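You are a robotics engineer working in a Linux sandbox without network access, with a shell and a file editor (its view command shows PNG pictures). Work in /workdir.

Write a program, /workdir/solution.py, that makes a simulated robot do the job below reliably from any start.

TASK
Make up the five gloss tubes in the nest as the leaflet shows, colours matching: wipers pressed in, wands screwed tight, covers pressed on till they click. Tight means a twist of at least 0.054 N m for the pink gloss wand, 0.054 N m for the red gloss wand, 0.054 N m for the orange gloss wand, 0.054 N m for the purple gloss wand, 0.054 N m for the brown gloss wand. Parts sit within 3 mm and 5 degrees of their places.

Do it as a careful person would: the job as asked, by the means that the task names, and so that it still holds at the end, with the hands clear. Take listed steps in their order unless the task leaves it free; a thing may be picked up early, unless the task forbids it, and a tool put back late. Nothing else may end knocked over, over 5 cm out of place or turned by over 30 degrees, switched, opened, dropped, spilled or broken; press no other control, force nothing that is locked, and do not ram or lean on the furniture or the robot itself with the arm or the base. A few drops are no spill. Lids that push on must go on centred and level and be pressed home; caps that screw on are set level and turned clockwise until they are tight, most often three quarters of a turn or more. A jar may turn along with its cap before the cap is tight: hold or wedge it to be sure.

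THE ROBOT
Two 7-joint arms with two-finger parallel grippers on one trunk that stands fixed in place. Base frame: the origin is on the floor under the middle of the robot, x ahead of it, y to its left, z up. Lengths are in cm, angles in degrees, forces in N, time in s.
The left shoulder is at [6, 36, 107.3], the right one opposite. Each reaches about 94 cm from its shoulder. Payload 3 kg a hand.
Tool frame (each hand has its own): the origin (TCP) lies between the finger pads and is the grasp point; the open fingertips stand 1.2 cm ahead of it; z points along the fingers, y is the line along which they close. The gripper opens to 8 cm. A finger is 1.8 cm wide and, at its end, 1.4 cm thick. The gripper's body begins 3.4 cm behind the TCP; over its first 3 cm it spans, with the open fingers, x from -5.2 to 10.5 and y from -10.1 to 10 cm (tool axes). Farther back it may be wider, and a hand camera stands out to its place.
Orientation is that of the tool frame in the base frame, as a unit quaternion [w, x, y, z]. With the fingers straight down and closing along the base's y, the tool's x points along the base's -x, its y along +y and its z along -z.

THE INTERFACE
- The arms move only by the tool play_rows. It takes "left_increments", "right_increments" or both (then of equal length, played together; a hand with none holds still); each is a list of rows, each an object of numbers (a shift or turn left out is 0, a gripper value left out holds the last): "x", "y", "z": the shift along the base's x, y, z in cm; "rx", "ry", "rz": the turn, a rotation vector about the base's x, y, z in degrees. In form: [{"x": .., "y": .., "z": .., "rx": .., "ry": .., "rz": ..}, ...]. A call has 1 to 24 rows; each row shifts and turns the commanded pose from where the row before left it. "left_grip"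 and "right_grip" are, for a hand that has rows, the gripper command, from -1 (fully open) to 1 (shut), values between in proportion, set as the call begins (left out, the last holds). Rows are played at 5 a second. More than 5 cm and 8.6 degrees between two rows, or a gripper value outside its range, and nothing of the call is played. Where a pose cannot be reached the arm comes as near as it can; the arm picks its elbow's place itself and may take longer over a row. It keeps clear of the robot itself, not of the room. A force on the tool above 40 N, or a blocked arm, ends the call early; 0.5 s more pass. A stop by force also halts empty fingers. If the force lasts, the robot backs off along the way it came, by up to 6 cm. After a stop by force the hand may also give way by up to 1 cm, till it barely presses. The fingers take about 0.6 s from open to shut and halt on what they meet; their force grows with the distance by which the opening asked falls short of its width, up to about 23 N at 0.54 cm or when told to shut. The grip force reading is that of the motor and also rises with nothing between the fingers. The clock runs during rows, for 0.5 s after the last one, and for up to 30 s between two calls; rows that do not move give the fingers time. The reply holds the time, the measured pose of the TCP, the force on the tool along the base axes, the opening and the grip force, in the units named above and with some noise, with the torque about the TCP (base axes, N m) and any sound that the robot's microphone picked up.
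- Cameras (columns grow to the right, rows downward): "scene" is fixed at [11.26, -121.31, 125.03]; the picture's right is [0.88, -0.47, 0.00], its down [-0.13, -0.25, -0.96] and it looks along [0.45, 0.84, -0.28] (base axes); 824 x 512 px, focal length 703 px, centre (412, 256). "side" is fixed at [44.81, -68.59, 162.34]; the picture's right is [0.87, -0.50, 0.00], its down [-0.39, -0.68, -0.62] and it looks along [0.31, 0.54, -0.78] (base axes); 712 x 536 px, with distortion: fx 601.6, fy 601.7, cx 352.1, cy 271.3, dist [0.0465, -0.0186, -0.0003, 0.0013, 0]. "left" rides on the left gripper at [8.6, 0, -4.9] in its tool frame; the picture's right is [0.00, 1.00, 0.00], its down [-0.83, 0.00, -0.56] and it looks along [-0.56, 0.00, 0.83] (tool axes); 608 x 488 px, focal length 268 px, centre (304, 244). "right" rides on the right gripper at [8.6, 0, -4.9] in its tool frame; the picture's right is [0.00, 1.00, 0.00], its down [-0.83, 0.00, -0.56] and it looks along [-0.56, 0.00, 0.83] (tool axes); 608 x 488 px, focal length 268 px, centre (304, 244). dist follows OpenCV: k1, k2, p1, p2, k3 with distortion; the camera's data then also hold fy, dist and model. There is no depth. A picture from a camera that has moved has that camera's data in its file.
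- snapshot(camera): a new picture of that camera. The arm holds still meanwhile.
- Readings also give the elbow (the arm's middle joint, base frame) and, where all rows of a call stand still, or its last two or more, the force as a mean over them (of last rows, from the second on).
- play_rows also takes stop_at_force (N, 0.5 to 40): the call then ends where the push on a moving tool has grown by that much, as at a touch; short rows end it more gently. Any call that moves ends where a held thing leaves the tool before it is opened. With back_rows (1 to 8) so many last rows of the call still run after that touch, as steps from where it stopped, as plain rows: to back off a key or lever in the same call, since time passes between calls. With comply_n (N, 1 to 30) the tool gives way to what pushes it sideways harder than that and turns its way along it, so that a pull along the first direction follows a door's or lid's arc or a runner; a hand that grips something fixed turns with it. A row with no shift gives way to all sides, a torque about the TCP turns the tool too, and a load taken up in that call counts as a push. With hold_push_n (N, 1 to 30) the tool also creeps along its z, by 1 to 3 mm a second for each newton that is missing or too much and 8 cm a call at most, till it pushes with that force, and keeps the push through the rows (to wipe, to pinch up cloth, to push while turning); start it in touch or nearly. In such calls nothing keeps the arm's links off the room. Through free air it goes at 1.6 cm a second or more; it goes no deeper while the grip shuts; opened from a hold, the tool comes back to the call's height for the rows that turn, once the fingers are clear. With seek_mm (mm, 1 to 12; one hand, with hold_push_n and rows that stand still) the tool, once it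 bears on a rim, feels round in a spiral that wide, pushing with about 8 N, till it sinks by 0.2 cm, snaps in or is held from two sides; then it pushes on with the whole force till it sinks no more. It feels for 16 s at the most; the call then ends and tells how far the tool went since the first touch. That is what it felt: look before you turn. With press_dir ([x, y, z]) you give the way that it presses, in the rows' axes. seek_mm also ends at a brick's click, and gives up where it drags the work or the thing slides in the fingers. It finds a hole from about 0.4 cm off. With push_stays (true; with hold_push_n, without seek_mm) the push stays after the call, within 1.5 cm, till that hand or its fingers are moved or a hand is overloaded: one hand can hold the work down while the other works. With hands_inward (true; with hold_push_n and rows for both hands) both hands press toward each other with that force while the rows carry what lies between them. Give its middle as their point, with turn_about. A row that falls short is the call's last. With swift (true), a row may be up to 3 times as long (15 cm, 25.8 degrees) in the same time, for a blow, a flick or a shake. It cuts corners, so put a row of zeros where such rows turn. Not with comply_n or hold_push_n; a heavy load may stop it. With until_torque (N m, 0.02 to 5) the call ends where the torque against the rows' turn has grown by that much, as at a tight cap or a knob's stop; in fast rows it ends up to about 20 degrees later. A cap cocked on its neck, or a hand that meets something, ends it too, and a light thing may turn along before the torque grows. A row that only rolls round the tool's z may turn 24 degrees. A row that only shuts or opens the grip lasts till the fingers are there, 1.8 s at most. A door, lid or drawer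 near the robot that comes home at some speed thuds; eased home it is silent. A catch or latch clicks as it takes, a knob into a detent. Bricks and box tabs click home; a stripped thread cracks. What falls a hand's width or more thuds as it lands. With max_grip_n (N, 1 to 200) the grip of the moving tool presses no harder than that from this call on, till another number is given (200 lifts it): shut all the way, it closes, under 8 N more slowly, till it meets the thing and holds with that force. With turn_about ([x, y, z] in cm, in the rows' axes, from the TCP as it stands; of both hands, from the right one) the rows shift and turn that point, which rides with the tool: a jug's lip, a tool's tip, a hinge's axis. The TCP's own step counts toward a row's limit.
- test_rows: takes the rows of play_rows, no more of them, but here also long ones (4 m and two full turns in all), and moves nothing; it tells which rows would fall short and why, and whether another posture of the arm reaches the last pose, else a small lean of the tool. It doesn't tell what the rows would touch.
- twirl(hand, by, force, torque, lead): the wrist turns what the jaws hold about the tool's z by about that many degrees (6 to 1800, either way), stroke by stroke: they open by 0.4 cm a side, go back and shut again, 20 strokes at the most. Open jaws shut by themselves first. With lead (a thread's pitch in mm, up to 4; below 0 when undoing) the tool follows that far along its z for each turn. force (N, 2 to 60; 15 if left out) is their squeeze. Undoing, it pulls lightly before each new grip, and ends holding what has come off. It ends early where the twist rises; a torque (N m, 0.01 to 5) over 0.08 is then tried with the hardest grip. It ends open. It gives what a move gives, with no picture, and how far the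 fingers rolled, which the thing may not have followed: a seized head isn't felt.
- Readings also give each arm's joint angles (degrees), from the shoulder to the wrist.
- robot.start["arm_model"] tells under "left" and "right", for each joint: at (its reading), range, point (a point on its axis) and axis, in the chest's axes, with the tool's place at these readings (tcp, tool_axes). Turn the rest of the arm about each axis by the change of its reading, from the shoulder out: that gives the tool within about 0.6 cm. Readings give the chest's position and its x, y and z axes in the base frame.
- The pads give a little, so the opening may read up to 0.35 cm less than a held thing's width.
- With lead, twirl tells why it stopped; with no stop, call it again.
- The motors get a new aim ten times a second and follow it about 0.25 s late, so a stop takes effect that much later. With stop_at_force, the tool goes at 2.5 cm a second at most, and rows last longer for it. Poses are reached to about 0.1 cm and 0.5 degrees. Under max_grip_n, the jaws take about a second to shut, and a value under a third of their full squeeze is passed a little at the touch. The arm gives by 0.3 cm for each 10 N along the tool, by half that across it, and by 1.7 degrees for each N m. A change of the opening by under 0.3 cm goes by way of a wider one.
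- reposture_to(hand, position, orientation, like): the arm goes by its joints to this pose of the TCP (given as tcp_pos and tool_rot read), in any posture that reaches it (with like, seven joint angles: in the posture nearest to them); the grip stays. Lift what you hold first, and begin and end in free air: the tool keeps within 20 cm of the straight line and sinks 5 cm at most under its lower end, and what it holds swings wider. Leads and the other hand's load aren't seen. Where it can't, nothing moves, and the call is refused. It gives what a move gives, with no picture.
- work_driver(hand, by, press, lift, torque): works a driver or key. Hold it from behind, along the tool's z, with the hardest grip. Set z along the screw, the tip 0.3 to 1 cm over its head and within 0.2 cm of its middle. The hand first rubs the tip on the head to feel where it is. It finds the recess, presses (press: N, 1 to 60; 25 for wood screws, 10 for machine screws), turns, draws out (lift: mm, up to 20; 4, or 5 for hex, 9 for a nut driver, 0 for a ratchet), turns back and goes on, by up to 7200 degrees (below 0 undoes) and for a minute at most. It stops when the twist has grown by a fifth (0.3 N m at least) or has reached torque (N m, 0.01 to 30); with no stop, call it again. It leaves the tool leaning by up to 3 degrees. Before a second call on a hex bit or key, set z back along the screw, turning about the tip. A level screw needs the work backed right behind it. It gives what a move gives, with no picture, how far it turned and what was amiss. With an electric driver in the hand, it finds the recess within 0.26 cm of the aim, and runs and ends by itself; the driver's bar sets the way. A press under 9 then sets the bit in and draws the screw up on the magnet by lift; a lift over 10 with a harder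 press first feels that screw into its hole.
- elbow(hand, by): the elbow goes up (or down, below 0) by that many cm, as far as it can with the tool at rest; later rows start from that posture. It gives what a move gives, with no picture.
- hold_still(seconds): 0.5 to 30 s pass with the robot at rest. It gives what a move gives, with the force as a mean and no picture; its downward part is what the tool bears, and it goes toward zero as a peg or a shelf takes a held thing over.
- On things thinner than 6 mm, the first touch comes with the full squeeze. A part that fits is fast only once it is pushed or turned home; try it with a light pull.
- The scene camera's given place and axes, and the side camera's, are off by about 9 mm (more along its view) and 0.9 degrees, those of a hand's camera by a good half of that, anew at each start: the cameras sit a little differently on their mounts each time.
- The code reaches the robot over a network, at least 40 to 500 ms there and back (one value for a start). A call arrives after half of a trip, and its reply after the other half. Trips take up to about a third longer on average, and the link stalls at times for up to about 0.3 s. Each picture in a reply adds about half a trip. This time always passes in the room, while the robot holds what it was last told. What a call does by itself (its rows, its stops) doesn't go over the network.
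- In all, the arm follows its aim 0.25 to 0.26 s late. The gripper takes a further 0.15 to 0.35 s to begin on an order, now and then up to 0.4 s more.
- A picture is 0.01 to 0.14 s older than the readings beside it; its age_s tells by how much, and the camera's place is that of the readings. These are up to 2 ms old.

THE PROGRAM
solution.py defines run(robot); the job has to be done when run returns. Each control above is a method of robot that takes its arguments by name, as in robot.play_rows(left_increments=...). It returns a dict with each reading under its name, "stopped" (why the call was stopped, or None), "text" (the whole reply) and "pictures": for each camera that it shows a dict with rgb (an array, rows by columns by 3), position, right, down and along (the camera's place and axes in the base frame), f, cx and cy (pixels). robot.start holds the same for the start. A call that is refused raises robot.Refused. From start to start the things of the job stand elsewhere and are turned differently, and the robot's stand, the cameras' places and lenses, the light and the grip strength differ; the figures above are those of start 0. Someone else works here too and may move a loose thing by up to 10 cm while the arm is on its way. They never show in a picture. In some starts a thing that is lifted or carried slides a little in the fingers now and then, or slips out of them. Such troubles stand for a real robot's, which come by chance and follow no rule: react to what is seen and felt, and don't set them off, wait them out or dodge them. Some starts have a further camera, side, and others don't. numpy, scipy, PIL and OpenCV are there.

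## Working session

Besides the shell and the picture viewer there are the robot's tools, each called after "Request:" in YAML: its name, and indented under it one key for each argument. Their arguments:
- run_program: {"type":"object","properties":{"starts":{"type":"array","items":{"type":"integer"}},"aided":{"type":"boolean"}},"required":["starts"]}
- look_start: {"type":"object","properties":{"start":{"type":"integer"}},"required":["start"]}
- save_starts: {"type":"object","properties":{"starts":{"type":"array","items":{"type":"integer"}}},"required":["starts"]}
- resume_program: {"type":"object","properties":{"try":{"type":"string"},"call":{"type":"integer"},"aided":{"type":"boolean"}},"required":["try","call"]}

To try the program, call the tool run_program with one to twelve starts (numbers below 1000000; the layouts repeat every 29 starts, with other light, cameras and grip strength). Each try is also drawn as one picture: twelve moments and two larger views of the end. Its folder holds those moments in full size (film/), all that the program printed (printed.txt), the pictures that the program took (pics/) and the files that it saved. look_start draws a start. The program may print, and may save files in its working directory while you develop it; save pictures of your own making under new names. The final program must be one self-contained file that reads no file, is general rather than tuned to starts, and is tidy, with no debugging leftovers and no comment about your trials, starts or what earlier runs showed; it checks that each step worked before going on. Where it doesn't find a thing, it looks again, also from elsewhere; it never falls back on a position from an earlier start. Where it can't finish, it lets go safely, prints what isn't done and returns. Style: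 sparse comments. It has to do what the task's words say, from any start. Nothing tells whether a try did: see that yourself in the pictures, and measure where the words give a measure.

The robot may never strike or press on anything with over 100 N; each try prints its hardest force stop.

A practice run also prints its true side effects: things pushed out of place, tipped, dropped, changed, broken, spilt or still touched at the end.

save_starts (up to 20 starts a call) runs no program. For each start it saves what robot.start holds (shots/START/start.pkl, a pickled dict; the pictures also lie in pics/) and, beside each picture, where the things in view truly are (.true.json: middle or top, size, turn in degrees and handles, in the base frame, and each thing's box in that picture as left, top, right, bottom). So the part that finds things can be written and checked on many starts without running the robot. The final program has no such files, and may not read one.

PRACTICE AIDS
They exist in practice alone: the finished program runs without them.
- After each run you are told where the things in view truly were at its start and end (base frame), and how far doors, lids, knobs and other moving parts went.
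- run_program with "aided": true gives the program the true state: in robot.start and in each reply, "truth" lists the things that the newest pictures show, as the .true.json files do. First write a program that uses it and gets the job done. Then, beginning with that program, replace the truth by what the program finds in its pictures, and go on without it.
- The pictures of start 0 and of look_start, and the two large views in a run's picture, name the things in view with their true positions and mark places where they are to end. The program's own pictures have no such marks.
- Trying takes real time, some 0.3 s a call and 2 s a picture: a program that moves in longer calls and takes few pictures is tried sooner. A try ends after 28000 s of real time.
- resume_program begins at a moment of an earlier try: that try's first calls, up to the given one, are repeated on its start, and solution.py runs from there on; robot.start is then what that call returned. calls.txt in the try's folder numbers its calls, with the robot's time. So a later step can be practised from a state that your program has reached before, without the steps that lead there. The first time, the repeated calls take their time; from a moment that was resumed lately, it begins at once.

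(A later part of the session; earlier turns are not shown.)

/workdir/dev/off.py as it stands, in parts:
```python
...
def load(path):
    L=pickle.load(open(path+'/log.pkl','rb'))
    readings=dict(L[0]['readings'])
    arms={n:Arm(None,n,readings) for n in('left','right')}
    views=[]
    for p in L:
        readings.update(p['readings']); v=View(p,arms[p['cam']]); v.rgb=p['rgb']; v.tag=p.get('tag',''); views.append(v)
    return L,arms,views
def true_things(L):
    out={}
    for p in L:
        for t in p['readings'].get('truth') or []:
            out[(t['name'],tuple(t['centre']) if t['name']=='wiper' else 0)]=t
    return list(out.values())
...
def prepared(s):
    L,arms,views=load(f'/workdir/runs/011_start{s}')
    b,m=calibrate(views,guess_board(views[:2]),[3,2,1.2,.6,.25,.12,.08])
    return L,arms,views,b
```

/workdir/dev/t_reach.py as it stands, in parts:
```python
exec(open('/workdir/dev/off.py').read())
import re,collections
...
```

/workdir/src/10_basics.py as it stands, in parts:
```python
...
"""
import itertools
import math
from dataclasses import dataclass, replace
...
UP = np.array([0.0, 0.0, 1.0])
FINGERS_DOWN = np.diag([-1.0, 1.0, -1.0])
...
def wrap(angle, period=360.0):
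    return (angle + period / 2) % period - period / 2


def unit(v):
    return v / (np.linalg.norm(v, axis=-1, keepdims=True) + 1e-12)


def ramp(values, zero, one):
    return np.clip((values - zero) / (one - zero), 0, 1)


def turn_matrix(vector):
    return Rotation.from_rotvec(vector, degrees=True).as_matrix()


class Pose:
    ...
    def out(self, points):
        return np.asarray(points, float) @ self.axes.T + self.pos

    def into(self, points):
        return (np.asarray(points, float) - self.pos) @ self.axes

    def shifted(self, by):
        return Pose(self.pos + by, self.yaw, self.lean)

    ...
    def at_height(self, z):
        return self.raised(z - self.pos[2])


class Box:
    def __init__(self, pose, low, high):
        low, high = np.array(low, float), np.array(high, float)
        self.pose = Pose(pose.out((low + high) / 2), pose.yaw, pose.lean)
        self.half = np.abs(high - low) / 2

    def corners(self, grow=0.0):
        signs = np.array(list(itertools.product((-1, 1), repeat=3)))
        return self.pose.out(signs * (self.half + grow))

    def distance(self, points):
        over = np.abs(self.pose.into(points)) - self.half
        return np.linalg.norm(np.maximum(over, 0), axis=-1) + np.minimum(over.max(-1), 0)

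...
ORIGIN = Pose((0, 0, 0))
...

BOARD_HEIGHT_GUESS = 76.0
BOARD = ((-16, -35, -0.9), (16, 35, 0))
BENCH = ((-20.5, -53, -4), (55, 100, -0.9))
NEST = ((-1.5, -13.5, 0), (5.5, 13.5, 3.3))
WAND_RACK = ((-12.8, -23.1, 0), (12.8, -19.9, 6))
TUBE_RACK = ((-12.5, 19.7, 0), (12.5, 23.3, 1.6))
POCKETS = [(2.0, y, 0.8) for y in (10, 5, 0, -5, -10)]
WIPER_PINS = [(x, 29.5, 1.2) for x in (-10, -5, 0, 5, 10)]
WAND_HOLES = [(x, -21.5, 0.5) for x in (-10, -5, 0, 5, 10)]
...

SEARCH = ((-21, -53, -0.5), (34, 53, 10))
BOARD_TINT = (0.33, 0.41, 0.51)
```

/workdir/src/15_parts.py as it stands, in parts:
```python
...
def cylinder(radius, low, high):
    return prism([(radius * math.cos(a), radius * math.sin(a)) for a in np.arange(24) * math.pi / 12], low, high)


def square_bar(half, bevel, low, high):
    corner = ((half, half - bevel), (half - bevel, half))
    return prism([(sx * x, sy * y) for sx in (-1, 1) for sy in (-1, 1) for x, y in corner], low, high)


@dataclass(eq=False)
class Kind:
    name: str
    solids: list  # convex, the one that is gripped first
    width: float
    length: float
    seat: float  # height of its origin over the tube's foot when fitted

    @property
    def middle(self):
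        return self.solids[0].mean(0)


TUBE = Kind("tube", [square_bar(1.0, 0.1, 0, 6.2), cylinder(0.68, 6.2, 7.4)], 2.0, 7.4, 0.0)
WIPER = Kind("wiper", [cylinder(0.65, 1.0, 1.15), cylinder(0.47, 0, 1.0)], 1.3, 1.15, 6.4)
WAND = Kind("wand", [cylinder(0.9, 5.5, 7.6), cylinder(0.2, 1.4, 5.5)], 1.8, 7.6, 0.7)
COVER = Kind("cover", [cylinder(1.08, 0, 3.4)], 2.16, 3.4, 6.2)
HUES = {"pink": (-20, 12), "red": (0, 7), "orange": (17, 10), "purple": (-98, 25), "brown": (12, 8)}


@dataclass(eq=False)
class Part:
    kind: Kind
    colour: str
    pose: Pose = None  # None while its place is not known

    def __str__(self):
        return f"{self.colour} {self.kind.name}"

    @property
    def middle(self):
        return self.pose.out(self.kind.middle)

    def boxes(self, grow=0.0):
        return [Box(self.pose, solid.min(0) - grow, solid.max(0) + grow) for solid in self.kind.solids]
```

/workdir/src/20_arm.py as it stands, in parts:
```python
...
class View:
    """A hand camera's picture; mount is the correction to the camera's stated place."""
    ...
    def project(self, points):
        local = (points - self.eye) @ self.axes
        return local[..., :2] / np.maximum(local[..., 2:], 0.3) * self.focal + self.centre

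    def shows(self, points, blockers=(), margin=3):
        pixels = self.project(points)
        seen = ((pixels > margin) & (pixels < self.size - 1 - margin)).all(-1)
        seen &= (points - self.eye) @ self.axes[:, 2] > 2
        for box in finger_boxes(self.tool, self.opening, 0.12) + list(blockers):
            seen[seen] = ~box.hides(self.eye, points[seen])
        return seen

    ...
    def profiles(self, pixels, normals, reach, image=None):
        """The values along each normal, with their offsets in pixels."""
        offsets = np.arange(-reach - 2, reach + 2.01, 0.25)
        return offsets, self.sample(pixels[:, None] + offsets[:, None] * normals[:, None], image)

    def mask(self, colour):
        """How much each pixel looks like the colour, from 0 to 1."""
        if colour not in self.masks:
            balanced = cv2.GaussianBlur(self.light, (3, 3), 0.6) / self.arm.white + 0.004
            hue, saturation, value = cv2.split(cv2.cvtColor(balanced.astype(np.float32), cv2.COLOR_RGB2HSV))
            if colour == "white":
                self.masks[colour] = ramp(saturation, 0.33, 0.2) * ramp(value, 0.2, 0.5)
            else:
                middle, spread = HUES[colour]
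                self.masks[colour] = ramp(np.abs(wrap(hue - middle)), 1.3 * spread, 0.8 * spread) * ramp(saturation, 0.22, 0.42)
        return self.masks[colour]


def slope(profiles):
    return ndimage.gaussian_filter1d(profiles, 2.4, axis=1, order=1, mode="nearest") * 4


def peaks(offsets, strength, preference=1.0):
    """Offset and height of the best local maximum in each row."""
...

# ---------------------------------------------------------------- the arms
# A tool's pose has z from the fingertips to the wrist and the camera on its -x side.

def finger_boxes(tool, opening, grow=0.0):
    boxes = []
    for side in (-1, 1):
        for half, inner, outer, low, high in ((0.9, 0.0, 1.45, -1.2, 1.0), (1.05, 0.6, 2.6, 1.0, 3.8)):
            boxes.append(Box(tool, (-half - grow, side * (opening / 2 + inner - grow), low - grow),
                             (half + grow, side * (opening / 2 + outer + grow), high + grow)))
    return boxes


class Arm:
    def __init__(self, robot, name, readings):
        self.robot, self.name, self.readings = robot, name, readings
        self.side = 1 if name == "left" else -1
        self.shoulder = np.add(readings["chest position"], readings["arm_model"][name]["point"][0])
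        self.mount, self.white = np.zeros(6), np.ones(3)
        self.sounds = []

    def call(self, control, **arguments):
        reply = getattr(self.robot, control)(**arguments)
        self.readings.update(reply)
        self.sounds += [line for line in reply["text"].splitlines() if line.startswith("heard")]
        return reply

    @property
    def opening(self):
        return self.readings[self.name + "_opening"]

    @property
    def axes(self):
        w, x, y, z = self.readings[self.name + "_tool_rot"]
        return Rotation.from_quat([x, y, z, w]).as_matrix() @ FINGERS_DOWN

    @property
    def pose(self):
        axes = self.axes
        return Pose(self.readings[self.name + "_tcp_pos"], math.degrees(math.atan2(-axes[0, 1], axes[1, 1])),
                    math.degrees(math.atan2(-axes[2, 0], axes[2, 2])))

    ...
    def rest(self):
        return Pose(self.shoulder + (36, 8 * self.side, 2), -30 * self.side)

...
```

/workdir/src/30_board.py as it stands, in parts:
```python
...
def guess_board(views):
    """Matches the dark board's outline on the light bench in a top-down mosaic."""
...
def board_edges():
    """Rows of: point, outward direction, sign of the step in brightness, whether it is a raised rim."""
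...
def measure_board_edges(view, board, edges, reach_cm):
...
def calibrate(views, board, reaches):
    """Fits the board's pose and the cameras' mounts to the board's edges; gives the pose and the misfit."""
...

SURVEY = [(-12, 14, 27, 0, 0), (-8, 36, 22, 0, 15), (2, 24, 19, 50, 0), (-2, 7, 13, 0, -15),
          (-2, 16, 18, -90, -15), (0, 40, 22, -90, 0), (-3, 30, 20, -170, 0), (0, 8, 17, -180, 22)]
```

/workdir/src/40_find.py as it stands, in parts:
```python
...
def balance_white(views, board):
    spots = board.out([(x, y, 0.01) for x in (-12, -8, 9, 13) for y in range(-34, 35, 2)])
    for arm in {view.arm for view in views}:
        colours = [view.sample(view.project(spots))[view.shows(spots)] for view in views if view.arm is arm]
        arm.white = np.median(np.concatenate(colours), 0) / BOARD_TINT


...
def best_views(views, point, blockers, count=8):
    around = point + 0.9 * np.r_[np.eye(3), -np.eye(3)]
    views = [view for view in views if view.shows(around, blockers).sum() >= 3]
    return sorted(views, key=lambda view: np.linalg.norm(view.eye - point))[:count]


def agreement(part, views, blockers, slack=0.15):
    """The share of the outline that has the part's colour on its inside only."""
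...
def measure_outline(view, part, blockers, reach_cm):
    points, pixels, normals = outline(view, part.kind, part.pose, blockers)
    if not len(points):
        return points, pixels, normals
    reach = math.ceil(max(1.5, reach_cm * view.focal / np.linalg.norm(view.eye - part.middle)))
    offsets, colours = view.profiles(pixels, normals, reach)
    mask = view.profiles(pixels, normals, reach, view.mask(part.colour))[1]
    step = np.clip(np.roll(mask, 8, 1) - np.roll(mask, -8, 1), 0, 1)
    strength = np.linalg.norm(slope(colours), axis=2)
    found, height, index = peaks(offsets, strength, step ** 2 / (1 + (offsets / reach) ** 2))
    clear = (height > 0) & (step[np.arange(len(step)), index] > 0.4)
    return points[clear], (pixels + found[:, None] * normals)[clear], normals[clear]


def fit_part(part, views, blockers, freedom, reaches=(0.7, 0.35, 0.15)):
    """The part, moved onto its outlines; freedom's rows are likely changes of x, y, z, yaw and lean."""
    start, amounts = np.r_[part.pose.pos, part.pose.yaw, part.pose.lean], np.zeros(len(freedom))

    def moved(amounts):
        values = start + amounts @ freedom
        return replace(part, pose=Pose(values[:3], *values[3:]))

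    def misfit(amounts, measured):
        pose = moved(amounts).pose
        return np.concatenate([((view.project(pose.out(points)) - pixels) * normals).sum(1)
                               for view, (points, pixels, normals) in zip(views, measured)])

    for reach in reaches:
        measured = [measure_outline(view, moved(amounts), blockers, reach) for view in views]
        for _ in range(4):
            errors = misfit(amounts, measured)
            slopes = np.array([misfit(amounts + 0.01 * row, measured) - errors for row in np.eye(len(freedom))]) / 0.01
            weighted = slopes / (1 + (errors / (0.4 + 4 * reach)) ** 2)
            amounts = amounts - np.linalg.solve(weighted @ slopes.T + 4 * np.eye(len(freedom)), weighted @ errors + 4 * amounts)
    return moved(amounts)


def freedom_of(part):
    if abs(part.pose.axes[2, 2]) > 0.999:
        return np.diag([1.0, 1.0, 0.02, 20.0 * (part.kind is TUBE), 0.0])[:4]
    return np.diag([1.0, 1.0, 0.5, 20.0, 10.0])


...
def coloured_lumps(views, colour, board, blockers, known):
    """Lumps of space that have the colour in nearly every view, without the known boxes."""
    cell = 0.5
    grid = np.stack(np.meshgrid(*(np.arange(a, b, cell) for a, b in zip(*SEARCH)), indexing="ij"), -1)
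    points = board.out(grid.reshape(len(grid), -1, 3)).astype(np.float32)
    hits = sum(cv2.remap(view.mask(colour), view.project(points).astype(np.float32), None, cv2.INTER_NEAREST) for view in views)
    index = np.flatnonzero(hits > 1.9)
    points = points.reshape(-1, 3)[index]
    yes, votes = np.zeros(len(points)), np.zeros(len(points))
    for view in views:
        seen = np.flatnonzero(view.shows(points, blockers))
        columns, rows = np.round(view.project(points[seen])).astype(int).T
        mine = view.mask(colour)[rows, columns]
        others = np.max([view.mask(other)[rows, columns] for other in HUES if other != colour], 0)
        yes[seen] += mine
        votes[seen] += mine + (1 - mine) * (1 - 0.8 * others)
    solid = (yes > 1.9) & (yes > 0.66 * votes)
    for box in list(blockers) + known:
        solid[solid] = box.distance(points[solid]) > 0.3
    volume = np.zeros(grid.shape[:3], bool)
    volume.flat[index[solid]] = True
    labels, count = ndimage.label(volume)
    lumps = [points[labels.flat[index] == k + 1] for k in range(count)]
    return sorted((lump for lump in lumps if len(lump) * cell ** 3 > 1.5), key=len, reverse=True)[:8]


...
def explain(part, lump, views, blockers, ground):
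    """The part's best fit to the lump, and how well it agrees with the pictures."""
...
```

```bash
cd /workdir && python3 - <<'E'
s=open('src/10_basics.py').read()
s=s[:s.index('BOARD_HEIGHT_GUESS')]+'''BOARD_HEIGHT_GUESS = 76.0
BOARD_TINT = (0.33, 0.41, 0.51)
BOARD = ((-16, -35, -0.9), (16, 35, 0))
BENCH = ((-20.5, -53, -30), (55, 100, -0.9))
NEST = ((-1.5, -13.5, 0), (5.5, 13.5, 3.3))
WAND_RACK = ((-12.8, -23.1, 0), (12.8, -19.9, 6))
TUBE_RACK = ((-12.5, 19.7, 0), (12.5, 23.3, 1.6))
BIN = ((28.5, -50, -0.9), (55, -27.5, 17))
PRESS = [((8, 42.5, -0.9), (30, 46.5, 1.5)), ((8.5, 50, -0.9), (40, 100, 14))]
PEGS = [((x - r, y - r, 0), (x + r, y + r, top)) for x in (-10, -5, 0, 5, 10)
        for y, r, top in ((29.5, 0.55, 1.2), (-30, 0.8, 0.3))]
POCKETS = [(2.0, y, 0.8) for y in (10, 5, 0, -5, -10)]
WIPER_PINS = [(x, 29.5, 1.2) for x in (-10, -5, 0, 5, 10)]
NEST_LABELS = [((-1.35, y - 2.1, 3.3), (0.19, y + 2.1, 3.3)) for _, y, _ in POCKETS]
BOARD_LABELS = [((-15.27, y - 2.76, 0), (-13.75, y + 2.76, 0.1)) for y in (29.5, 21.5, -21.5, -30)]
SEARCH = ((-21, -53, -0.5), (34, 53, 10))


def supports(board):
    return [Box(board, *shape) for shape in (BENCH, BOARD, NEST, WAND_RACK, TUBE_RACK)]


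def furniture(board):
    leaflet = Box(Pose(board.out((19.3, 0, -0.9)), board.yaw, 30), (0, -17, -3), (15, 26.5, 33))
    return supports(board) + [leaflet, Box(board, *BIN)]
'''
s=s.replace("import itertools\n","import functools\nimport itertools\n")
s=s.replace('''        return self.raised(z - self.pos[2])
''','''        return self.raised(z - self.pos[2])

    def carrying(self, held):
        return Pose(self.out(held.pos), self.yaw, self.lean + held.lean)

    def carrier(self, held):
        """The tool's pose that puts a thing, held so, at this pose."""
        return Pose(Pose(self.pos, self.yaw, self.lean - held.lean).out(-held.pos), self.yaw, wrap(self.lean - held.lean))

    @property
    def plumb(self):
        return abs(self.axes[2, 2]) > 0.999
''')
open('src/10_basics.py','w').write(s)

s=open('src/15_parts.py').read()
a=s.index('@dataclass(eq=False)\nclass Kind'); b=s.index('@dataclass(eq=False)\nclass Part')
s=s[:a]+'''@dataclass(eq=False)
class Kind:
    name: str
    solids: list  # convex; the first is the one that is gripped
    rims: tuple  # radii of the circles on its top
    width: float
    length: float
    grip: float  # height of the point that is gripped
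    pad: float  # how far ahead of the TCP that point lies
    mouth: float  # its origin's height over the pocket's floor as it enters
    seat: float  # and when set on

    @property
    def middle(self):
        return self.solids[0].mean(0)


TUBE = Kind("tube", [square_bar(1.0, 0.1, 0, 6.2), cylinder(0.68, 6.2, 7.4)], (0.5,), 2.0, 7.4, 4.9, 0.0, 2.5, 0.0)
WIPER = Kind("wiper", [cylinder(0.65, 1.0, 1.15), cylinder(0.47, 0, 1.0)], (0.65, 0.35), 1.3, 1.15, 1.08, 1.0, 7.4, 6.55)
WAND = Kind("wand", [cylinder(0.9, 5.5, 7.6), cylinder(0.2, 1.4, 5.5)], (0.87,), 1.8, 7.6, 6.6, 0.45, 7.55, 1.3)
COVER = Kind("cover", [cylinder(1.08, 0, 3.4)], (1.05,), 2.15, 3.4, 2.1, 0.2, 8.3, 6.2)

# In the order of the nest's labels: hue, its spread, and least saturation in linear light.
COLOURS = {"pink": (-20, 12, 0.36), "red": (0, 7, 0.45), "orange": (16, 9, 0.6),
           "purple": (-98, 25, 0.36), "brown": (14, 11, 0.26)}


'''+s[b:]
s=s.replace("    pose: Pose = None  # None while its place is not known\n","    pose: Pose = None  # None while its place is not known\n    slot: int = None  # the pocket that it has been set into\n    fast: bool = False\n")
open('src/15_parts.py','w').write(s)

s=open('src/20_arm.py').read()
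s=s.replace('''                middle, spread = HUES[colour]
                self.masks[colour] = ramp(np.abs(wrap(hue - middle)), 1.3 * spread, 0.8 * spread) * ramp(saturation, 0.22, 0.42)
''','''                middle, spread, least = COLOURS[colour]
                self.masks[colour] = ramp(np.abs(wrap(hue - middle)) / spread, 1.3, 0.8) * ramp(saturation - least, -0.1, 0.1)
''')
s=s[:s.index('# ---------------------------------------------------------------- the arms')]
s+='''# ---------------------------------------------------------------- the arms
# A tool's pose has z from the fingertips to the wrist and the camera on its -x side.

HAND = [((-2.0, -10.2, 3.4), (2.0, 10.2, 11)), ((-3.3, -4, 7), (3.3, 4, 11)), ((2, -1.6, 4.5), (5.3, 1.6, 8.5)),
        ((-10.5, -1.6, 4.4), (-6.5, 1.6, 8.2)), ((-6.5, -1, 6), (-2, 1, 9))]
WRIST = ((-6, -9, 11), (6, 9, 27))
STILL = [{"x": 0.0}]
JAW_GAP = 0.9


class Setback(Exception):
    """A step did not work; it may be tried again."""


def finger_boxes(tool, opening, grow=0.0):
    boxes = []
    for side in (-1, 1):
        for half, inner, outer, low, high in ((0.9, 0.0, 1.45, -1.2, 1.2), (1.05, 0.6, 2.6, 1.2, 3.8)):
            boxes.append(Box(tool, (-half - grow, side * (opening / 2 + inner - grow), low - grow),
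                             (half + grow, side * (opening / 2 + outer + grow), high + grow)))
    return boxes


@functools.lru_cache(maxsize=None)
def hand_skin(opening):
    """Points on the hand in its own frame, and the room to leave around each."""
    groups = [(box.skin(0.5), 0.1) for box in finger_boxes(ORIGIN, opening)]
    groups += [(Box(ORIGIN, *shape).skin(1.1), 0.6) for shape in HAND] + [(Box(ORIGIN, *WRIST).skin(3), 1.5)]
    return np.concatenate([skin for skin, _ in groups]), np.concatenate([[room] * len(skin) for skin, room in groups])


def crowding(tool, opening, obstacles):
    """Zero for a hand in the open, infinite for one that would touch."""
    skin, room = hand_skin(opening)
    points, total = tool.out(skin), 0.0
    for box in obstacles:
        near = np.flatnonzero(np.abs(points[:, 2] - box.pose.pos[2]) < np.abs(box.pose.axes[2]) @ box.half + 2.7)
        if len(near) and box.distance(tool.pos) < 32:
            gap = (box.distance(points[near]) - room[near]).min()
            if gap < 0:
                return math.inf
            total += max(0.0, 1.2 - gap) ** 2
    return total


class Arm:
    def __init__(self, robot, name, readings):
        self.robot, self.name, self.readings = robot, name, readings
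        self.side = 1 if name == "left" else -1
        self.shoulder = np.add(readings["chest position"], readings["arm_model"][name]["point"][0])
        self.rest = Pose(self.shoulder + (32, 14 * self.side, 3), -20 * self.side)
        self.posture = list(readings[name + "_joint angles"])
        self.mount, self.white = np.zeros(6), np.ones(3)
        self.load = self.held = None
        self.heard = ""

    def call(self, control, **arguments):
        try:
            reply = getattr(self.robot, control)(**arguments)
        except self.robot.Refused as refusal:
            raise Setback(f"{control} was refused: {refusal}") from refusal
        self.readings.update(reply)
        self.heard += " ".join(line for line in reply["text"].splitlines() if line.startswith("heard"))
        return reply

    @property
    def opening(self):
        return self.readings[self.name + "_opening"]

    @property
    def axes(self):
        w, x, y, z = self.readings[self.name + "_tool_rot"]
        return Rotation.from_quat([x, y, z, w]).as_matrix() @ FINGERS_DOWN

    @property
    def pose(self):
        axes = self.axes
        return Pose(self.readings[self.name + "_tcp_pos"], math.degrees(math.atan2(-axes[0, 1], axes[1, 1])),
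                    math.degrees(math.atan2(-axes[2, 0], axes[2, 2])))

    def easy_yaw(self, pose):
        """The yaw that would put the last joint in the middle of its range."""
        dx, dy, _ = pose.out(10 * UP) - self.shoulder
        return math.degrees(math.atan2(dy, dx)) - 45 * self.side

    def strain(self, pose):
        """Zero for an easy pose, infinite for one out of reach."""
        flange, axis = pose.out(20.7 * UP) - self.shoulder, pose.axes[:, 2]
        stretch = np.linalg.norm(flange - 8.8 * unit(flange - axis * (flange @ axis)))
        twist = abs(wrap(pose.yaw - self.easy_yaw(pose)))
        if not 24 < stretch < 70.6 or twist > 152:
            return math.inf
        return float(2 * ramp(stretch, 65, 70.6) ** 2 + ramp(stretch, 34, 24) + twist / 500 + ramp(twist, 115, 152)
                     + 2 * ramp(-unit(flange) @ axis, 0.8, 1.0))

    def between(self, start, goal, step=4.0, turn=8.0):
        """Poses up to the goal, turning the way round that the wrist can follow."""
        first, last = (np.r_[pose.pos, self.easy_yaw(pose) + wrap(pose.yaw - self.easy_yaw(pose)), pose.lean]
                       for pose in (start, goal))
        way = last - first
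        count = max(1, math.ceil(np.linalg.norm(way[:3]) / step), math.ceil(np.linalg.norm(way[3:]) / turn))
        return [Pose(values[:3], *values[3:]) for values in np.linspace(first, last, count + 1)[1:]]

    def rows_through(self, poses, step=4.0, turn=8.0):
        rows, pos, axes = [], self.pose.pos, self.axes
        for start, goal in zip([self.pose, *poses], poses):
            for pose in self.between(start, goal, step, turn):
                swing = Rotation.from_matrix(pose.axes @ axes.T).as_rotvec(degrees=True)
                swing *= min(1.0, 1.06 * turn / (np.linalg.norm(swing) + 1e-9))
                rows.append(dict(zip(("x", "y", "z", "rx", "ry", "rz"), np.r_[pose.pos - pos, swing].tolist())))
                pos, axes = pose.pos, turn_matrix(swing) @ axes
        return rows

    def can_follow(self, poses):
        for scale in itertools.count(1):
            rows = self.rows_through(poses, 4.0 * scale, 8.0 * scale)
            if len(rows) <= 24:
                return "fall short" not in self.call("test_rows", **{self.name + "_increments": rows})["text"]

    def play(self, rows, width=None, **options):
        """Plays the rows; tells whether they ran to their end."""
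        if width is not None:
            options[self.name + "_grip"] = float(1 - width / 4)
        for first in range(0, len(rows), 24):
            options[self.name + "_increments"] = rows[first:first + 24]
            stopped = self.call("play_rows", **options)["stopped"]
            if self.load and self.opening < self.load.kind.width - 0.5:
                raise Setback("it left the fingers")
            if stopped:
                return False
        return True

    def move(self, *poses, step=4.0, **options):
        if not self.play(self.rows_through(poses, step) + STILL * 2, **options):
            raise Setback(f"the {self.name} arm was stopped: {self.readings['stopped']}")
        if np.linalg.norm(self.pose.pos - poses[-1].pos) > 1.0:
            raise Setback(f"the {self.name} arm fell short")

    def settle(self, goal, within=0.04):
        for _ in range(8):
            miss = goal.pos - self.pose.pos
            if np.linalg.norm(miss[:2]) < within and abs(miss[2]) < 2 * within:
                break
            self.play([{key: 0.7 * value for key, value in row.items()} for row in self.rows_through([goal])] + STILL)

    def feel(self, goal, force, step):
        """Goes toward the goal until a touch; tells whether there was one."""
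        return not self.play(self.rows_through([goal], step) + STILL, stop_at_force=force)

    def jaws(self, width, force=200):
        self.play(STILL * 6, width, max_grip_n=force)

    def look(self):
        return View(self.call("snapshot", camera=self.name)["pictures"][self.name], self)
'''
open('src/20_arm.py','w').write(s)

s=open('src/40_find.py').read()
s=s.replace("for other in HUES if","for other in COLOURS if").replace("if abs(part.pose.axes[2, 2]) > 0.999:","if part.pose.plumb:")
s=s.replace('''    clear = (height > 0) & (step[np.arange(len(step)), index] > 0.4)
    return points[clear], (pixels + found[:, None] * normals)[clear], normals[clear]
''','''    rows = np.arange(len(step))
    clear = (height > 0.08 * np.linalg.norm(colours[rows, index], axis=1)) & (step[rows, index] > 0.4)
    return points[clear], (pixels + found[:, None] * normals)[clear], normals[clear]


def measure_rims(view, part, blockers, reach_cm):
    points = np.concatenate([cylinder(radius, part.kind.length, 0)[:24] for radius in part.kind.rims])
    places = part.pose.out(points)
    points = points[view.shows(places, blockers) & (unit(view.eye - places) @ part.pose.axes[:, 2] > 0.4)]
    if not len(points):
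        return points, points[:, :2], points[:, :2]
    pixels = view.project(part.pose.out(points))
    normals = unit(view.project(part.pose.out(points + 0.01 * np.cross(UP, points))) - pixels)[:, ::-1] * (1, -1)
    reach = math.ceil(max(1.0, reach_cm * view.focal / np.linalg.norm(view.eye - part.middle)))
    offsets, colours = view.profiles(pixels, normals, reach)
    found, height, index = peaks(offsets, np.linalg.norm(slope(colours), axis=2), 1 / (1 + 4 * (offsets / reach) ** 2))
    clear = height > 0.1 * np.linalg.norm(colours[np.arange(len(colours)), index], axis=1)
    return points[clear], (pixels + found[:, None] * normals)[clear], normals[clear]
''')
s=s.replace('''                               for view, (points, pixels, normals) in zip(views, measured)])

    for reach in reaches:
        measured = [measure_outline(view, moved(amounts), blockers, reach) for view in views]
''','''                               for view, points, pixels, normals in measured] + [[0.0]])

    for reach in reaches:
        measures = (measure_outline, measure_rims) if reach < 0.15 else (measure_outline,)
        measured = [(view, *measure(view, moved(amounts), blockers, reach)) for view in views for measure in measures]
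''').replace("reaches=(0.7, 0.35, 0.15)","reaches=(0.7, 0.35, 0.15, 0.08)")
open('src/40_find.py','w').write(s)
E
cat > src/50_plan.py <<'E'


# ---------------------------------------------------------------- choosing grasps

@dataclass
class Plan:
    cost: float
    arm: Arm
    held: Pose  # the part in the tool's frame
    source: Pose  # the part's poses, written with the tool's yaw
    target: Pose


def facings(kind, pose):
    """The same pose, written with each yaw at which the fingers can close on the part."""
    if not pose.plumb:
        return [pose, Pose(pose.pos, pose.yaw + 180, -pose.lean)]
    return [Pose(pose.pos, pose.yaw + turn, pose.lean) for turn in range(0, 360, 90 if kind is TUBE else 15)]


def facing_like(kind, pose, yaw):
    return min(facings(kind, pose), key=lambda facing: abs(wrap(facing.yaw - yaw)))


def holds(kind, lean):
    """Ways to hold a part that leans so, with their costs: mid-pad, or near a corner to clear the ground."""
    for tool_lean in (0, 10, -10, 20, -20, 28, -28, 36, -36, 45, -45, 54):
        for across in (0.0, 0.4, -0.4):
            point = (across, 0, -max(kind.pad, 0.65 if across else 0))
            slant = wrap(lean - tool_lean)
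            yield abs(across) * 2, Pose(Pose(point, 0, slant).out(-kind.grip * UP), 0, slant)


def best_plan(arms, part, target, around_source, around_target, ceiling, barred=()):
    """The cheapest way to take the part to the target in one grasp, or None."""
    kind, opening = part.kind, part.kind.width + JAW_GAP

    def options(arm, poses, held):
        found = []
        for pose in poses:
            tool = pose.carrier(held)
            if abs(tool.lean) < 62 and not any(arm is other and np.linalg.norm(tool.out(10 * UP) - bad.out(10 * UP)) < 1.5
                                               and abs(wrap(tool.yaw - bad.yaw)) < 40 for other, bad in barred):
                strain = max(arm.strain(tool), arm.strain(tool.at_height(ceiling + kind.length)))
                found.append((abs(tool.lean) / 12 + (tool.lean / 45) ** 4 + strain, pose))
        return sorted((option for option in found if option[0] < math.inf), key=lambda option: option[0])

    def cheapest(found, held, obstacles):
        least, choice = math.inf, None
        for cost, pose in found:
            if cost < least:
                cost += crowding(pose.carrier(held), opening, obstacles)
                if cost < least:
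                    least, choice = cost, pose
        return least, choice

    candidates = []
    sources, targets = facings(kind, part.pose), facings(kind, target)
    for arm, lean in itertools.product(arms, {source.lean for source in sources}):
        for cost, held in holds(kind, lean):
            picks = options(arm, [source for source in sources if source.lean == lean], held)
            places = picks and options(arm, targets, held)
            if places:
                candidates.append((cost + picks[0][0] + places[0][0], cost, arm, held, picks, places))
    best = Plan(math.inf, None, None, None, None)
    for bound, cost, arm, held, picks, places in sorted(candidates, key=lambda candidate: candidate[0]):
        if bound < best.cost and crowding(ORIGIN, opening, replace(part, pose=held).boxes()) < math.inf:
            pick_cost, source = cheapest(picks, held, around_source)
            place_cost, place = cheapest(places, held, around_target) if source else (math.inf, None)
            if cost + pick_cost + place_cost < best.cost:
                best = Plan(cost + pick_cost + place_cost, arm, held, source, place)
    return best if best.arm else None
E
python3 - <<'E'
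s=open('/workdir/src/30_board.py').read()
s=s[:s.index('SURVEY = ')].rstrip()+'\n'
open('/workdir/src/30_board.py','w').write(s)
E
cat > src/60_cell.py <<'E'


# ---------------------------------------------------------------- the work cell

SURVEY = [(-12, 14, 27, 0, 0), (-8, 36, 22, 0, 15), (2, 24, 19, 50, 0), (-2, 7, 15, 0, -15),
          (-2, 8, 22, -90, 10), (0, 40, 22, -90, 0), (-3, 30, 20, -170, 0), (0, 8, 17, -180, 22)]


class Cell:
    """What is where, and how to get about without touching it."""

    def __init__(self, robot):
        readings = dict(robot.start)
        self.arms = [Arm(robot, name, readings) for name in ("left", "right")]
        self.parts = [Part(kind, "white" if kind is WIPER else colour)
                      for kind in (TUBE, WIPER, WAND, COVER) for colour in COLOURS]
        self.board = None

    def others(self, *apart):
        loads = [arm.load for arm in self.arms]
        return [part for part in self.parts if part.pose and part not in apart and part not in loads]

    def column(self, slot):
        return [part for part in self.parts if part.slot == slot]

    def blockers(self, *apart):
        return furniture(self.board) + [part.boxes()[0] for part in self.others(*apart)]

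    def obstacles(self, *apart):
        fixed = furniture(self.board) + [Box(self.board, *shape) for shape in PRESS + PEGS]
        return fixed + [box for part in self.others(*apart) for box in part.boxes()]

    def ground(self, point):
        tops = [box.pose.pos[2] + box.half[2] for box in supports(self.board)
                if (np.abs(box.pose.into(point)[:2]) < box.half[:2]).all()]
        return max([top for top in tops if top < point[2]], default=self.board.pos[2] + BENCH[1][2])

    @property
    def ceiling(self):
        """The height above which nothing stands."""
        tops = [part.pose.out(part.kind.length * UP)[2] for part in self.others()]
        return max(tops + [self.board.pos[2] + 8.2]) + 1.2

    def flying(self, arm, pose):
        """The pose, raised as far as needed for hand and load to pass over everything."""
        points = hand_skin(3.0)[0]
        if arm.load:
            points = np.r_[points, arm.held.out(np.concatenate(arm.load.kind.solids + [[(0, 0, 0)]]))]
        return pose.raised(max(0.0, self.ceiling - pose.out(points)[:, 2].min()))

    def route(self, arm, goal):
        """Up, across and down to the goal; by way of the board's middle where the straight way is barred."""
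        start, obstacles = arm.pose, furniture(self.board) + [Box(self.board, *PRESS[1])]
        middle = self.board.out((-3, 10 * arm.side, 16))
        ways = [[start, goal], [start, Pose(middle, start.yaw), Pose(middle, goal.yaw), goal]]
        if max(abs(start.lean), abs(goal.lean)) > 25 and len(arm.between(start, goal, 100)) > 9:
            ways.reverse()
        for way, extra in itertools.product(ways, (0, 3, 7)):
            poses = [pose for a, b in zip(way, way[1:]) for pose in [a] + arm.between(a, b, 6, 12)]
            height = extra + max(self.flying(arm, pose.at_height(0)).pos[2] for pose in poses)
            poses, corners = ([pose.at_height(max(height, pose.pos[2])) for pose in group] for group in (poses, way))
            if all(crowding(pose, 3.0, obstacles) < math.inf for pose in poses[1:]) and arm.can_follow(corners + [goal]):
                return corners + [goal]
        return None

    def park(self, arm):
        if np.linalg.norm(arm.pose.pos - arm.rest.pos) > 2:
            route = self.route(arm, arm.rest)
            arm.move(*route or [self.flying(arm, arm.pose).raised(8)])
            if np.abs(np.subtract(arm.readings[arm.name + "_joint angles"], arm.posture))[[2, 4]].max() > 45 or not route:
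                w_last = Rotation.from_matrix(arm.rest.axes @ FINGERS_DOWN).as_quat()
                arm.call("reposture_to", hand=arm.name, position=arm.rest.pos.tolist(),
                         orientation=np.roll(w_last, 1).tolist(), like=arm.posture)

    def fly(self, arm, goal, width=None):
        """Takes the arm to a pose in free air; tells whether there was a way."""
        for other in self.arms:
            if other is not arm:
                self.park(other)
        route = arm.strain(goal) < math.inf and self.route(arm, goal)
        if route:
            arm.move(*route, width=width)
        return bool(route)

    def survey(self):
        views = []
        for arm in self.arms:
            for x, y, z, yaw, lean in SURVEY:
                if self.fly(arm, Pose(self.board.out((x, y * arm.side, z)), self.board.yaw + yaw * arm.side, lean), 3.0):
                    views.append(arm.look())
        return views

    def find_board(self):
        views = [arm.look() for arm in self.arms]
        self.board = guess_board(views)
        for ahead in (45, 60):
            if self.board is None:
                for arm in self.arms:
                    arm.move(arm.pose.at_height(115), Pose((ahead, 22 * arm.side, 115), 0, 10))
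                    views.append(arm.look())
                self.board = guess_board(views)
        if self.board is None:
            raise Setback("the board was not found")
        views = self.survey()
        self.board, misfit = calibrate(views, self.board, (3, 2, 1.2, 0.6, 0.25, 0.12, 0.08))
        if misfit > 0.4:
            raise Setback("the board could not be measured")
        balance_white(views, self.board)
        return views

    def identify(self, views):
        """Gives a place to each part that has none, where the pictures show it."""
        fixed = furniture(self.board)
        for colour in COLOURS:
            missing = [part for part in self.parts if part.colour == colour and part.pose is None]
            if not missing:
                continue
            known = [box for part in self.others() for box in part.boxes(0.2)]
            lumps = coloured_lumps(views, colour, self.board, fixed, known)
            fits = [[explain(part, lump, views, self.blockers(), self.ground) for lump in lumps] for part in missing]
            scores = np.array([[score for score, _ in row] for row in fits]).reshape(len(missing), len(lumps))
            for row, column in zip(*linear_sum_assignment(-scores)):
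                if scores[row, column] > 0.36:
                    missing[row].pose = fits[row][column][1].pose
        for pin in self.board.out(WIPER_PINS):
            missing = [part for part in self.parts if part.kind is WIPER and part.pose is None]
            if missing and all(np.linalg.norm(part.pose.pos - pin) > 1 for part in self.others()):
                guess = replace(missing[0], pose=Pose(pin))
                if agreement(guess, best_views(views, guess.middle, self.blockers(), 4), self.blockers()) > 0.3:
                    missing[0].pose = guess.pose

    def look_over(self, arm, hover, point, width=None):
        """Pictures from above the point and from the hover pose, where the arm stays."""
        shifts = [Pose((0, 0, 0), hover.yaw).out(shift) for shift in ((7, 0, 0), (-5, 0, 0), (3, 5, 0), (3, -5, 0), (0, 0, 6))]
        stands = sorted((hover.shifted(shift) for shift in shifts),
                        key=lambda pose: np.linalg.norm((pose.out((-8.6, 0, 4.9)) - point)[:2]))
        views = [arm.look()] if any(self.fly(arm, stand, width) for stand in stands) else []
        if not self.fly(arm, hover, width):
            raise Setback(f"the {arm.name} arm has no way there")
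        return views + [arm.look()]
E
cat > src/70_job.py <<'E'


# ---------------------------------------------------------------- the job

class Job(Cell):
    def __init__(self, robot):
        super().__init__(robot)
        self.barred = []

    def seat(self, kind, slot):
        column = self.column(slot)
        floor = Pose(self.board.out(POCKETS[slot]), self.board.yaw)
        return Pose(column[-1].pose.pos, floor.yaw).at_height(floor.pos[2] + kind.seat) if column else floor

    def plan(self, part, target, slot=None, standing_in=None):
        hosts = [] if slot is None else self.column(slot)
        return best_plan(self.arms, standing_in or part, target, self.obstacles(part), self.obstacles(part, *hosts),
                         self.ceiling, self.barred)

    def plan_stopover(self, part, slot):
        """A way to put the part down on the board so that one grasp can then fit it."""
        kind = part.kind
        raised = [box for box in self.obstacles(part) if box.corners()[:, 2].max() > self.board.pos[2] + 0.1]
        spots = []
        for xs, ys in itertools.product(((-11, -9, -7), (10, 12)), ((-14, -11, -8), (-4, 0, 4), (8, 11, 14))):
            places = self.board.out([(x, y, 0) for x in xs for y in ys])
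            room = np.min([box.distance(places + 0.5 * UP) for box in raised], 0)
            if room.max() > 2.5:
                spots.append(places[room.argmax()])
        stops = [Pose(spot, self.board.yaw) for spot in spots if kind is not WAND]
        if part.pose.axes[2, 2] < 0.9 or kind is WAND:
            for spot, heading in itertools.product(spots, (180, 135, -135, 90, -90)):
                lying = Pose(spot + kind.width / 2 * UP, self.board.yaw + heading, 90)
                axis = lying.out(np.linspace(-0.5, 0.5, 5)[:, None] * kind.length * UP)
                if min(box.distance(axis).min() for box in raised) > 2:
                    stops.append(Pose(axis[0], lying.yaw, 90))
        best, least = None, math.inf
        for stop in stops:
            second = self.plan(part, self.seat(kind, slot), slot, replace(part, pose=stop))
            first = second and second.cost < least and self.plan(part, stop)
            if first and first.cost + second.cost < least:
                best, least = first, first.cost + second.cost
        return best

    def measure(self, part, views, *apart):
        """Corrects the part's pose from close pictures; tells whether they show it there."""
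        blockers = self.blockers(part, *apart)
        fit = fit_part(part, views, blockers, freedom_of(part), (0.35, 0.15, 0.08, 0.08))
        seen = agreement(fit, views, blockers) > 0.2 and np.linalg.norm(fit.middle - part.middle) < 0.8
        if seen:
            part.pose = fit.pose
        return seen

    def pick(self, part, plan):
        arm, kind = plan.arm, part.kind
        views = self.look_over(arm, self.flying(arm, plan.source.carrier(plan.held)), part.middle, kind.width + JAW_GAP)
        if not self.measure(part, views):
            part.pose = None
            raise Setback("it is no longer where it was")
        source = facing_like(kind, part.pose, plan.source.yaw)
        tool = source.carrier(plan.held)
        arm.move(self.flying(arm, tool))
        if arm.feel(tool.raised(0.6), 5, 0.5) or arm.feel(tool, 5, 0.2):
            self.barred.append((arm, tool))
            raise Setback("the fingers met something")
        arm.settle(tool, 0.05)
        arm.jaws(0, 15 if kind is WIPER else 200)
        if abs(arm.opening - kind.width + 0.05) > 0.2:
            raise Setback("the fingers did not close on it")
        arm.load, arm.held = part, Pose(arm.pose.into(source.pos) * (1, 0, 1), 0, source.lean - arm.pose.lean)
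        arm.look()
        arm.move(arm.pose.raised(1.2), step=0.4)
        arm.move(self.flying(arm, arm.pose), step=1.5)

    def let_go(self, arm):
        part, arm.load = arm.load, None
        part.pose = arm.pose.carrying(arm.held)
        arm.jaws(part.kind.width + JAW_GAP)
        arm.move(self.flying(arm, arm.pose), step=1.5)

    def put_down(self, part, plan):
        arm = plan.arm
        tool = plan.target.carrier(arm.held)
        if not self.fly(arm, self.flying(arm, tool)):
            raise Setback(f"the {arm.name} arm has no way there")
        arm.look()
        if arm.feel(tool.raised(0.6), 4, 0.5):
            raise Setback("the place to put it down is taken")
        arm.feel(tool.raised(-0.05), 2, 0.1)
        self.let_go(arm)
        part.pose = plan.target

    def aim(self, kind, slot, views):
        """Where the part is to sit, measured in close pictures."""
        column = self.column(slot)
        if not column:
            return self.seat(kind, slot).shifted(nest_shift(views, self.board))
        if not self.measure(column[-1], views, *column):
            raise Setback(f"the {column[-1]} is not to be seen in its place")
        return self.seat(kind, slot)

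    def insert(self, part, slot, plan):
        arm, kind = plan.arm, part.kind
        depth = kind.mouth - kind.seat
        views = self.look_over(arm, self.flying(arm, plan.target.carrier(arm.held)), plan.target.pos)
        seat = facing_like(kind, self.aim(kind, slot, views), plan.target.yaw)
        for nudge in NUDGES:
            tool = Pose(seat.out((*nudge, 0)), seat.yaw).carrier(arm.held)
            arm.feel(tool.raised(depth + 0.7), 4, 0.5)
            arm.settle(tool.raised(depth + 0.7))
            arm.feel(tool.raised(depth + 0.3), 4, 0.2)
            arm.settle(tool.raised(depth + 0.3))
            arm.look()
            if not arm.feel(tool.raised(depth - 0.5), 2.5, 0.1) and (depth < 1 or not arm.feel(tool.raised(0.4), 4, 0.3)):
                arm.feel(tool.raised(-0.3), 2.5, 0.1)
            if arm.pose.pos[2] - tool.pos[2] < min(0.45 * depth, 0.6):
                self.let_go(arm)
                part.pose, part.slot = seat, slot
                return
            arm.move(arm.pose.at_height(tool.pos[2] + depth + 0.7), step=0.5)
        raise Setback("it would not go in")

    def stand_over(self, part, height, opening):
        """Brings an upright hand over a part in the nest; gives the arm and its pose at that height on the part."""
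        obstacles = self.obstacles(*self.column(part.slot))
        tools = [(arm, Pose(part.pose.out(height * UP), arm.pose.yaw + turn)) for arm in self.arms for turn in range(0, 360, 30)]

        def cost(arm, tool):
            way = len(arm.between(arm.pose, tool))
            return arm.strain(tool) + crowding(tool, opening, obstacles) + way / 10

        for arm, tool in sorted(tools, key=lambda pair: cost(*pair))[:6]:
            if self.fly(arm, self.flying(arm, tool), opening):
                return arm, tool
        raise Setback("no hand gets over it")

    def press(self, part):
        arm, tool = self.stand_over(part, part.kind.length + 1.2, 0.0)
        arm.jaws(0)
        arm.settle(self.flying(arm, tool), 0.08)
        for force in (8, 18, 28):
            arm.feel(tool.raised(-2.5), force, 0.12)
            arm.move(tool.raised(0.4), step=0.5)
            if any("snap" in each.heard or "click" in each.heard for each in self.arms):
                part.fast = True
                break
        arm.move(self.flying(arm, tool))
        arm.look()

    def screw(self, part):
        arm, tool = self.stand_over(part, WAND.grip + WAND.pad + 0.05, WAND.width + JAW_GAP)
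        if arm.feel(tool, 5, 0.4):
            raise Setback("the fingers met something")
        arm.settle(tool)
        arm.call("twirl", hand=arm.name, by=1000, force=15, torque=0.08, lead=2.5)
        arm.jaws(WAND.width + JAW_GAP)
        arm.move(Pose(tool.pos - 0.55 * UP, arm.easy_yaw(tool)))
        arm.jaws(0, 12)
        for _ in range(6):
            arm.play([{"rz": -1.5}] * 3 + STILL)
        arm.jaws(WAND.width + JAW_GAP)
        part.pose, part.fast = part.pose.raised(-0.6), True
        arm.move(self.flying(arm, arm.pose), step=1.5)
        arm.look()

    def bring(self, kind, slot):
        """Sets a part of this kind into the slot, by way of a stopover if one grasp cannot."""
        colour = "white" if kind is WIPER else list(COLOURS)[slot]
        for _ in range(3):
            spare = [part for part in self.parts if part.kind is kind and part.colour == colour and part.slot is None]
            if not any(part.pose for part in spare):
                self.identify(self.survey())
            spare = [part for part in spare if part.pose]
            if not spare:
                raise Setback("it was not found")
            plans = [(self.plan(part, self.seat(kind, slot), slot), part) for part in spare]
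            plan, part = min(plans, key=lambda pair: pair[0].cost if pair[0] else math.inf)
            if plan:
                self.pick(part, plan)
                self.insert(part, slot, plan)
                return
            plan = self.plan_stopover(part, slot)
            if not plan:
                break
            self.pick(part, plan)
            self.put_down(part, plan)
        raise Setback("no hand can get at it")

    def recover(self):
        for arm in self.arms:
            if arm.load:
                arm.load.pose = None
                arm.load = None
            arm.move(self.flying(arm, arm.pose), step=1.5)

    def work(self):
        self.identify(self.find_board())
        for level, kind in enumerate((TUBE, WIPER, WAND, COVER)):
            for _, slot in itertools.product(range(2), reversed(range(len(POCKETS)))):
                if len(self.column(slot)) != level:
                    continue
                try:
                    for arm in self.arms:
                        arm.heard = ""
                    self.bring(kind, slot)
                    part = self.column(slot)[-1]
                    if kind is WAND:
                        self.screw(part)
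                    elif kind is not TUBE:
                        self.press(part)
                except Setback as setback:
                    print(f"{list(COLOURS)[slot]} {kind.name}: {setback}")
                    self.recover()
        for arm in self.arms:
            self.park(arm)


NUDGES = [(0, 0), (0.1, 0), (-0.1, 0), (0, 0.1), (0, -0.1), (0.2, 0), (-0.2, 0)]


def run(robot):
    Job(robot).work()
E
cat >> src/30_board.py <<'E'


def nest_shift(views, board):
    """How far the nest lies from its expected place, as these pictures see it."""
    edges = board_edges()
    measured = [measure_board_edges(view, board, edges[edges[:, 2] > 1], 0.2) for view in views]

    def misfit(shift):
        errors = [((view.project(board.out(points) + (*shift, 0)) - pixels) * normals).sum(1)
                  for view, (points, pixels, normals) in zip(views, measured)]
        return np.concatenate(errors + [5 * shift])

    return np.r_[least_squares(misfit, np.zeros(2), loss="soft_l1", f_scale=0.4).x, 0]
E
cat > dev/tail.py <<'E'


# ======== development wrappers
import pickle as _pk, time as _time, traceback as _tb
np.set_printoptions(precision=2, suppress=True, linewidth=200)
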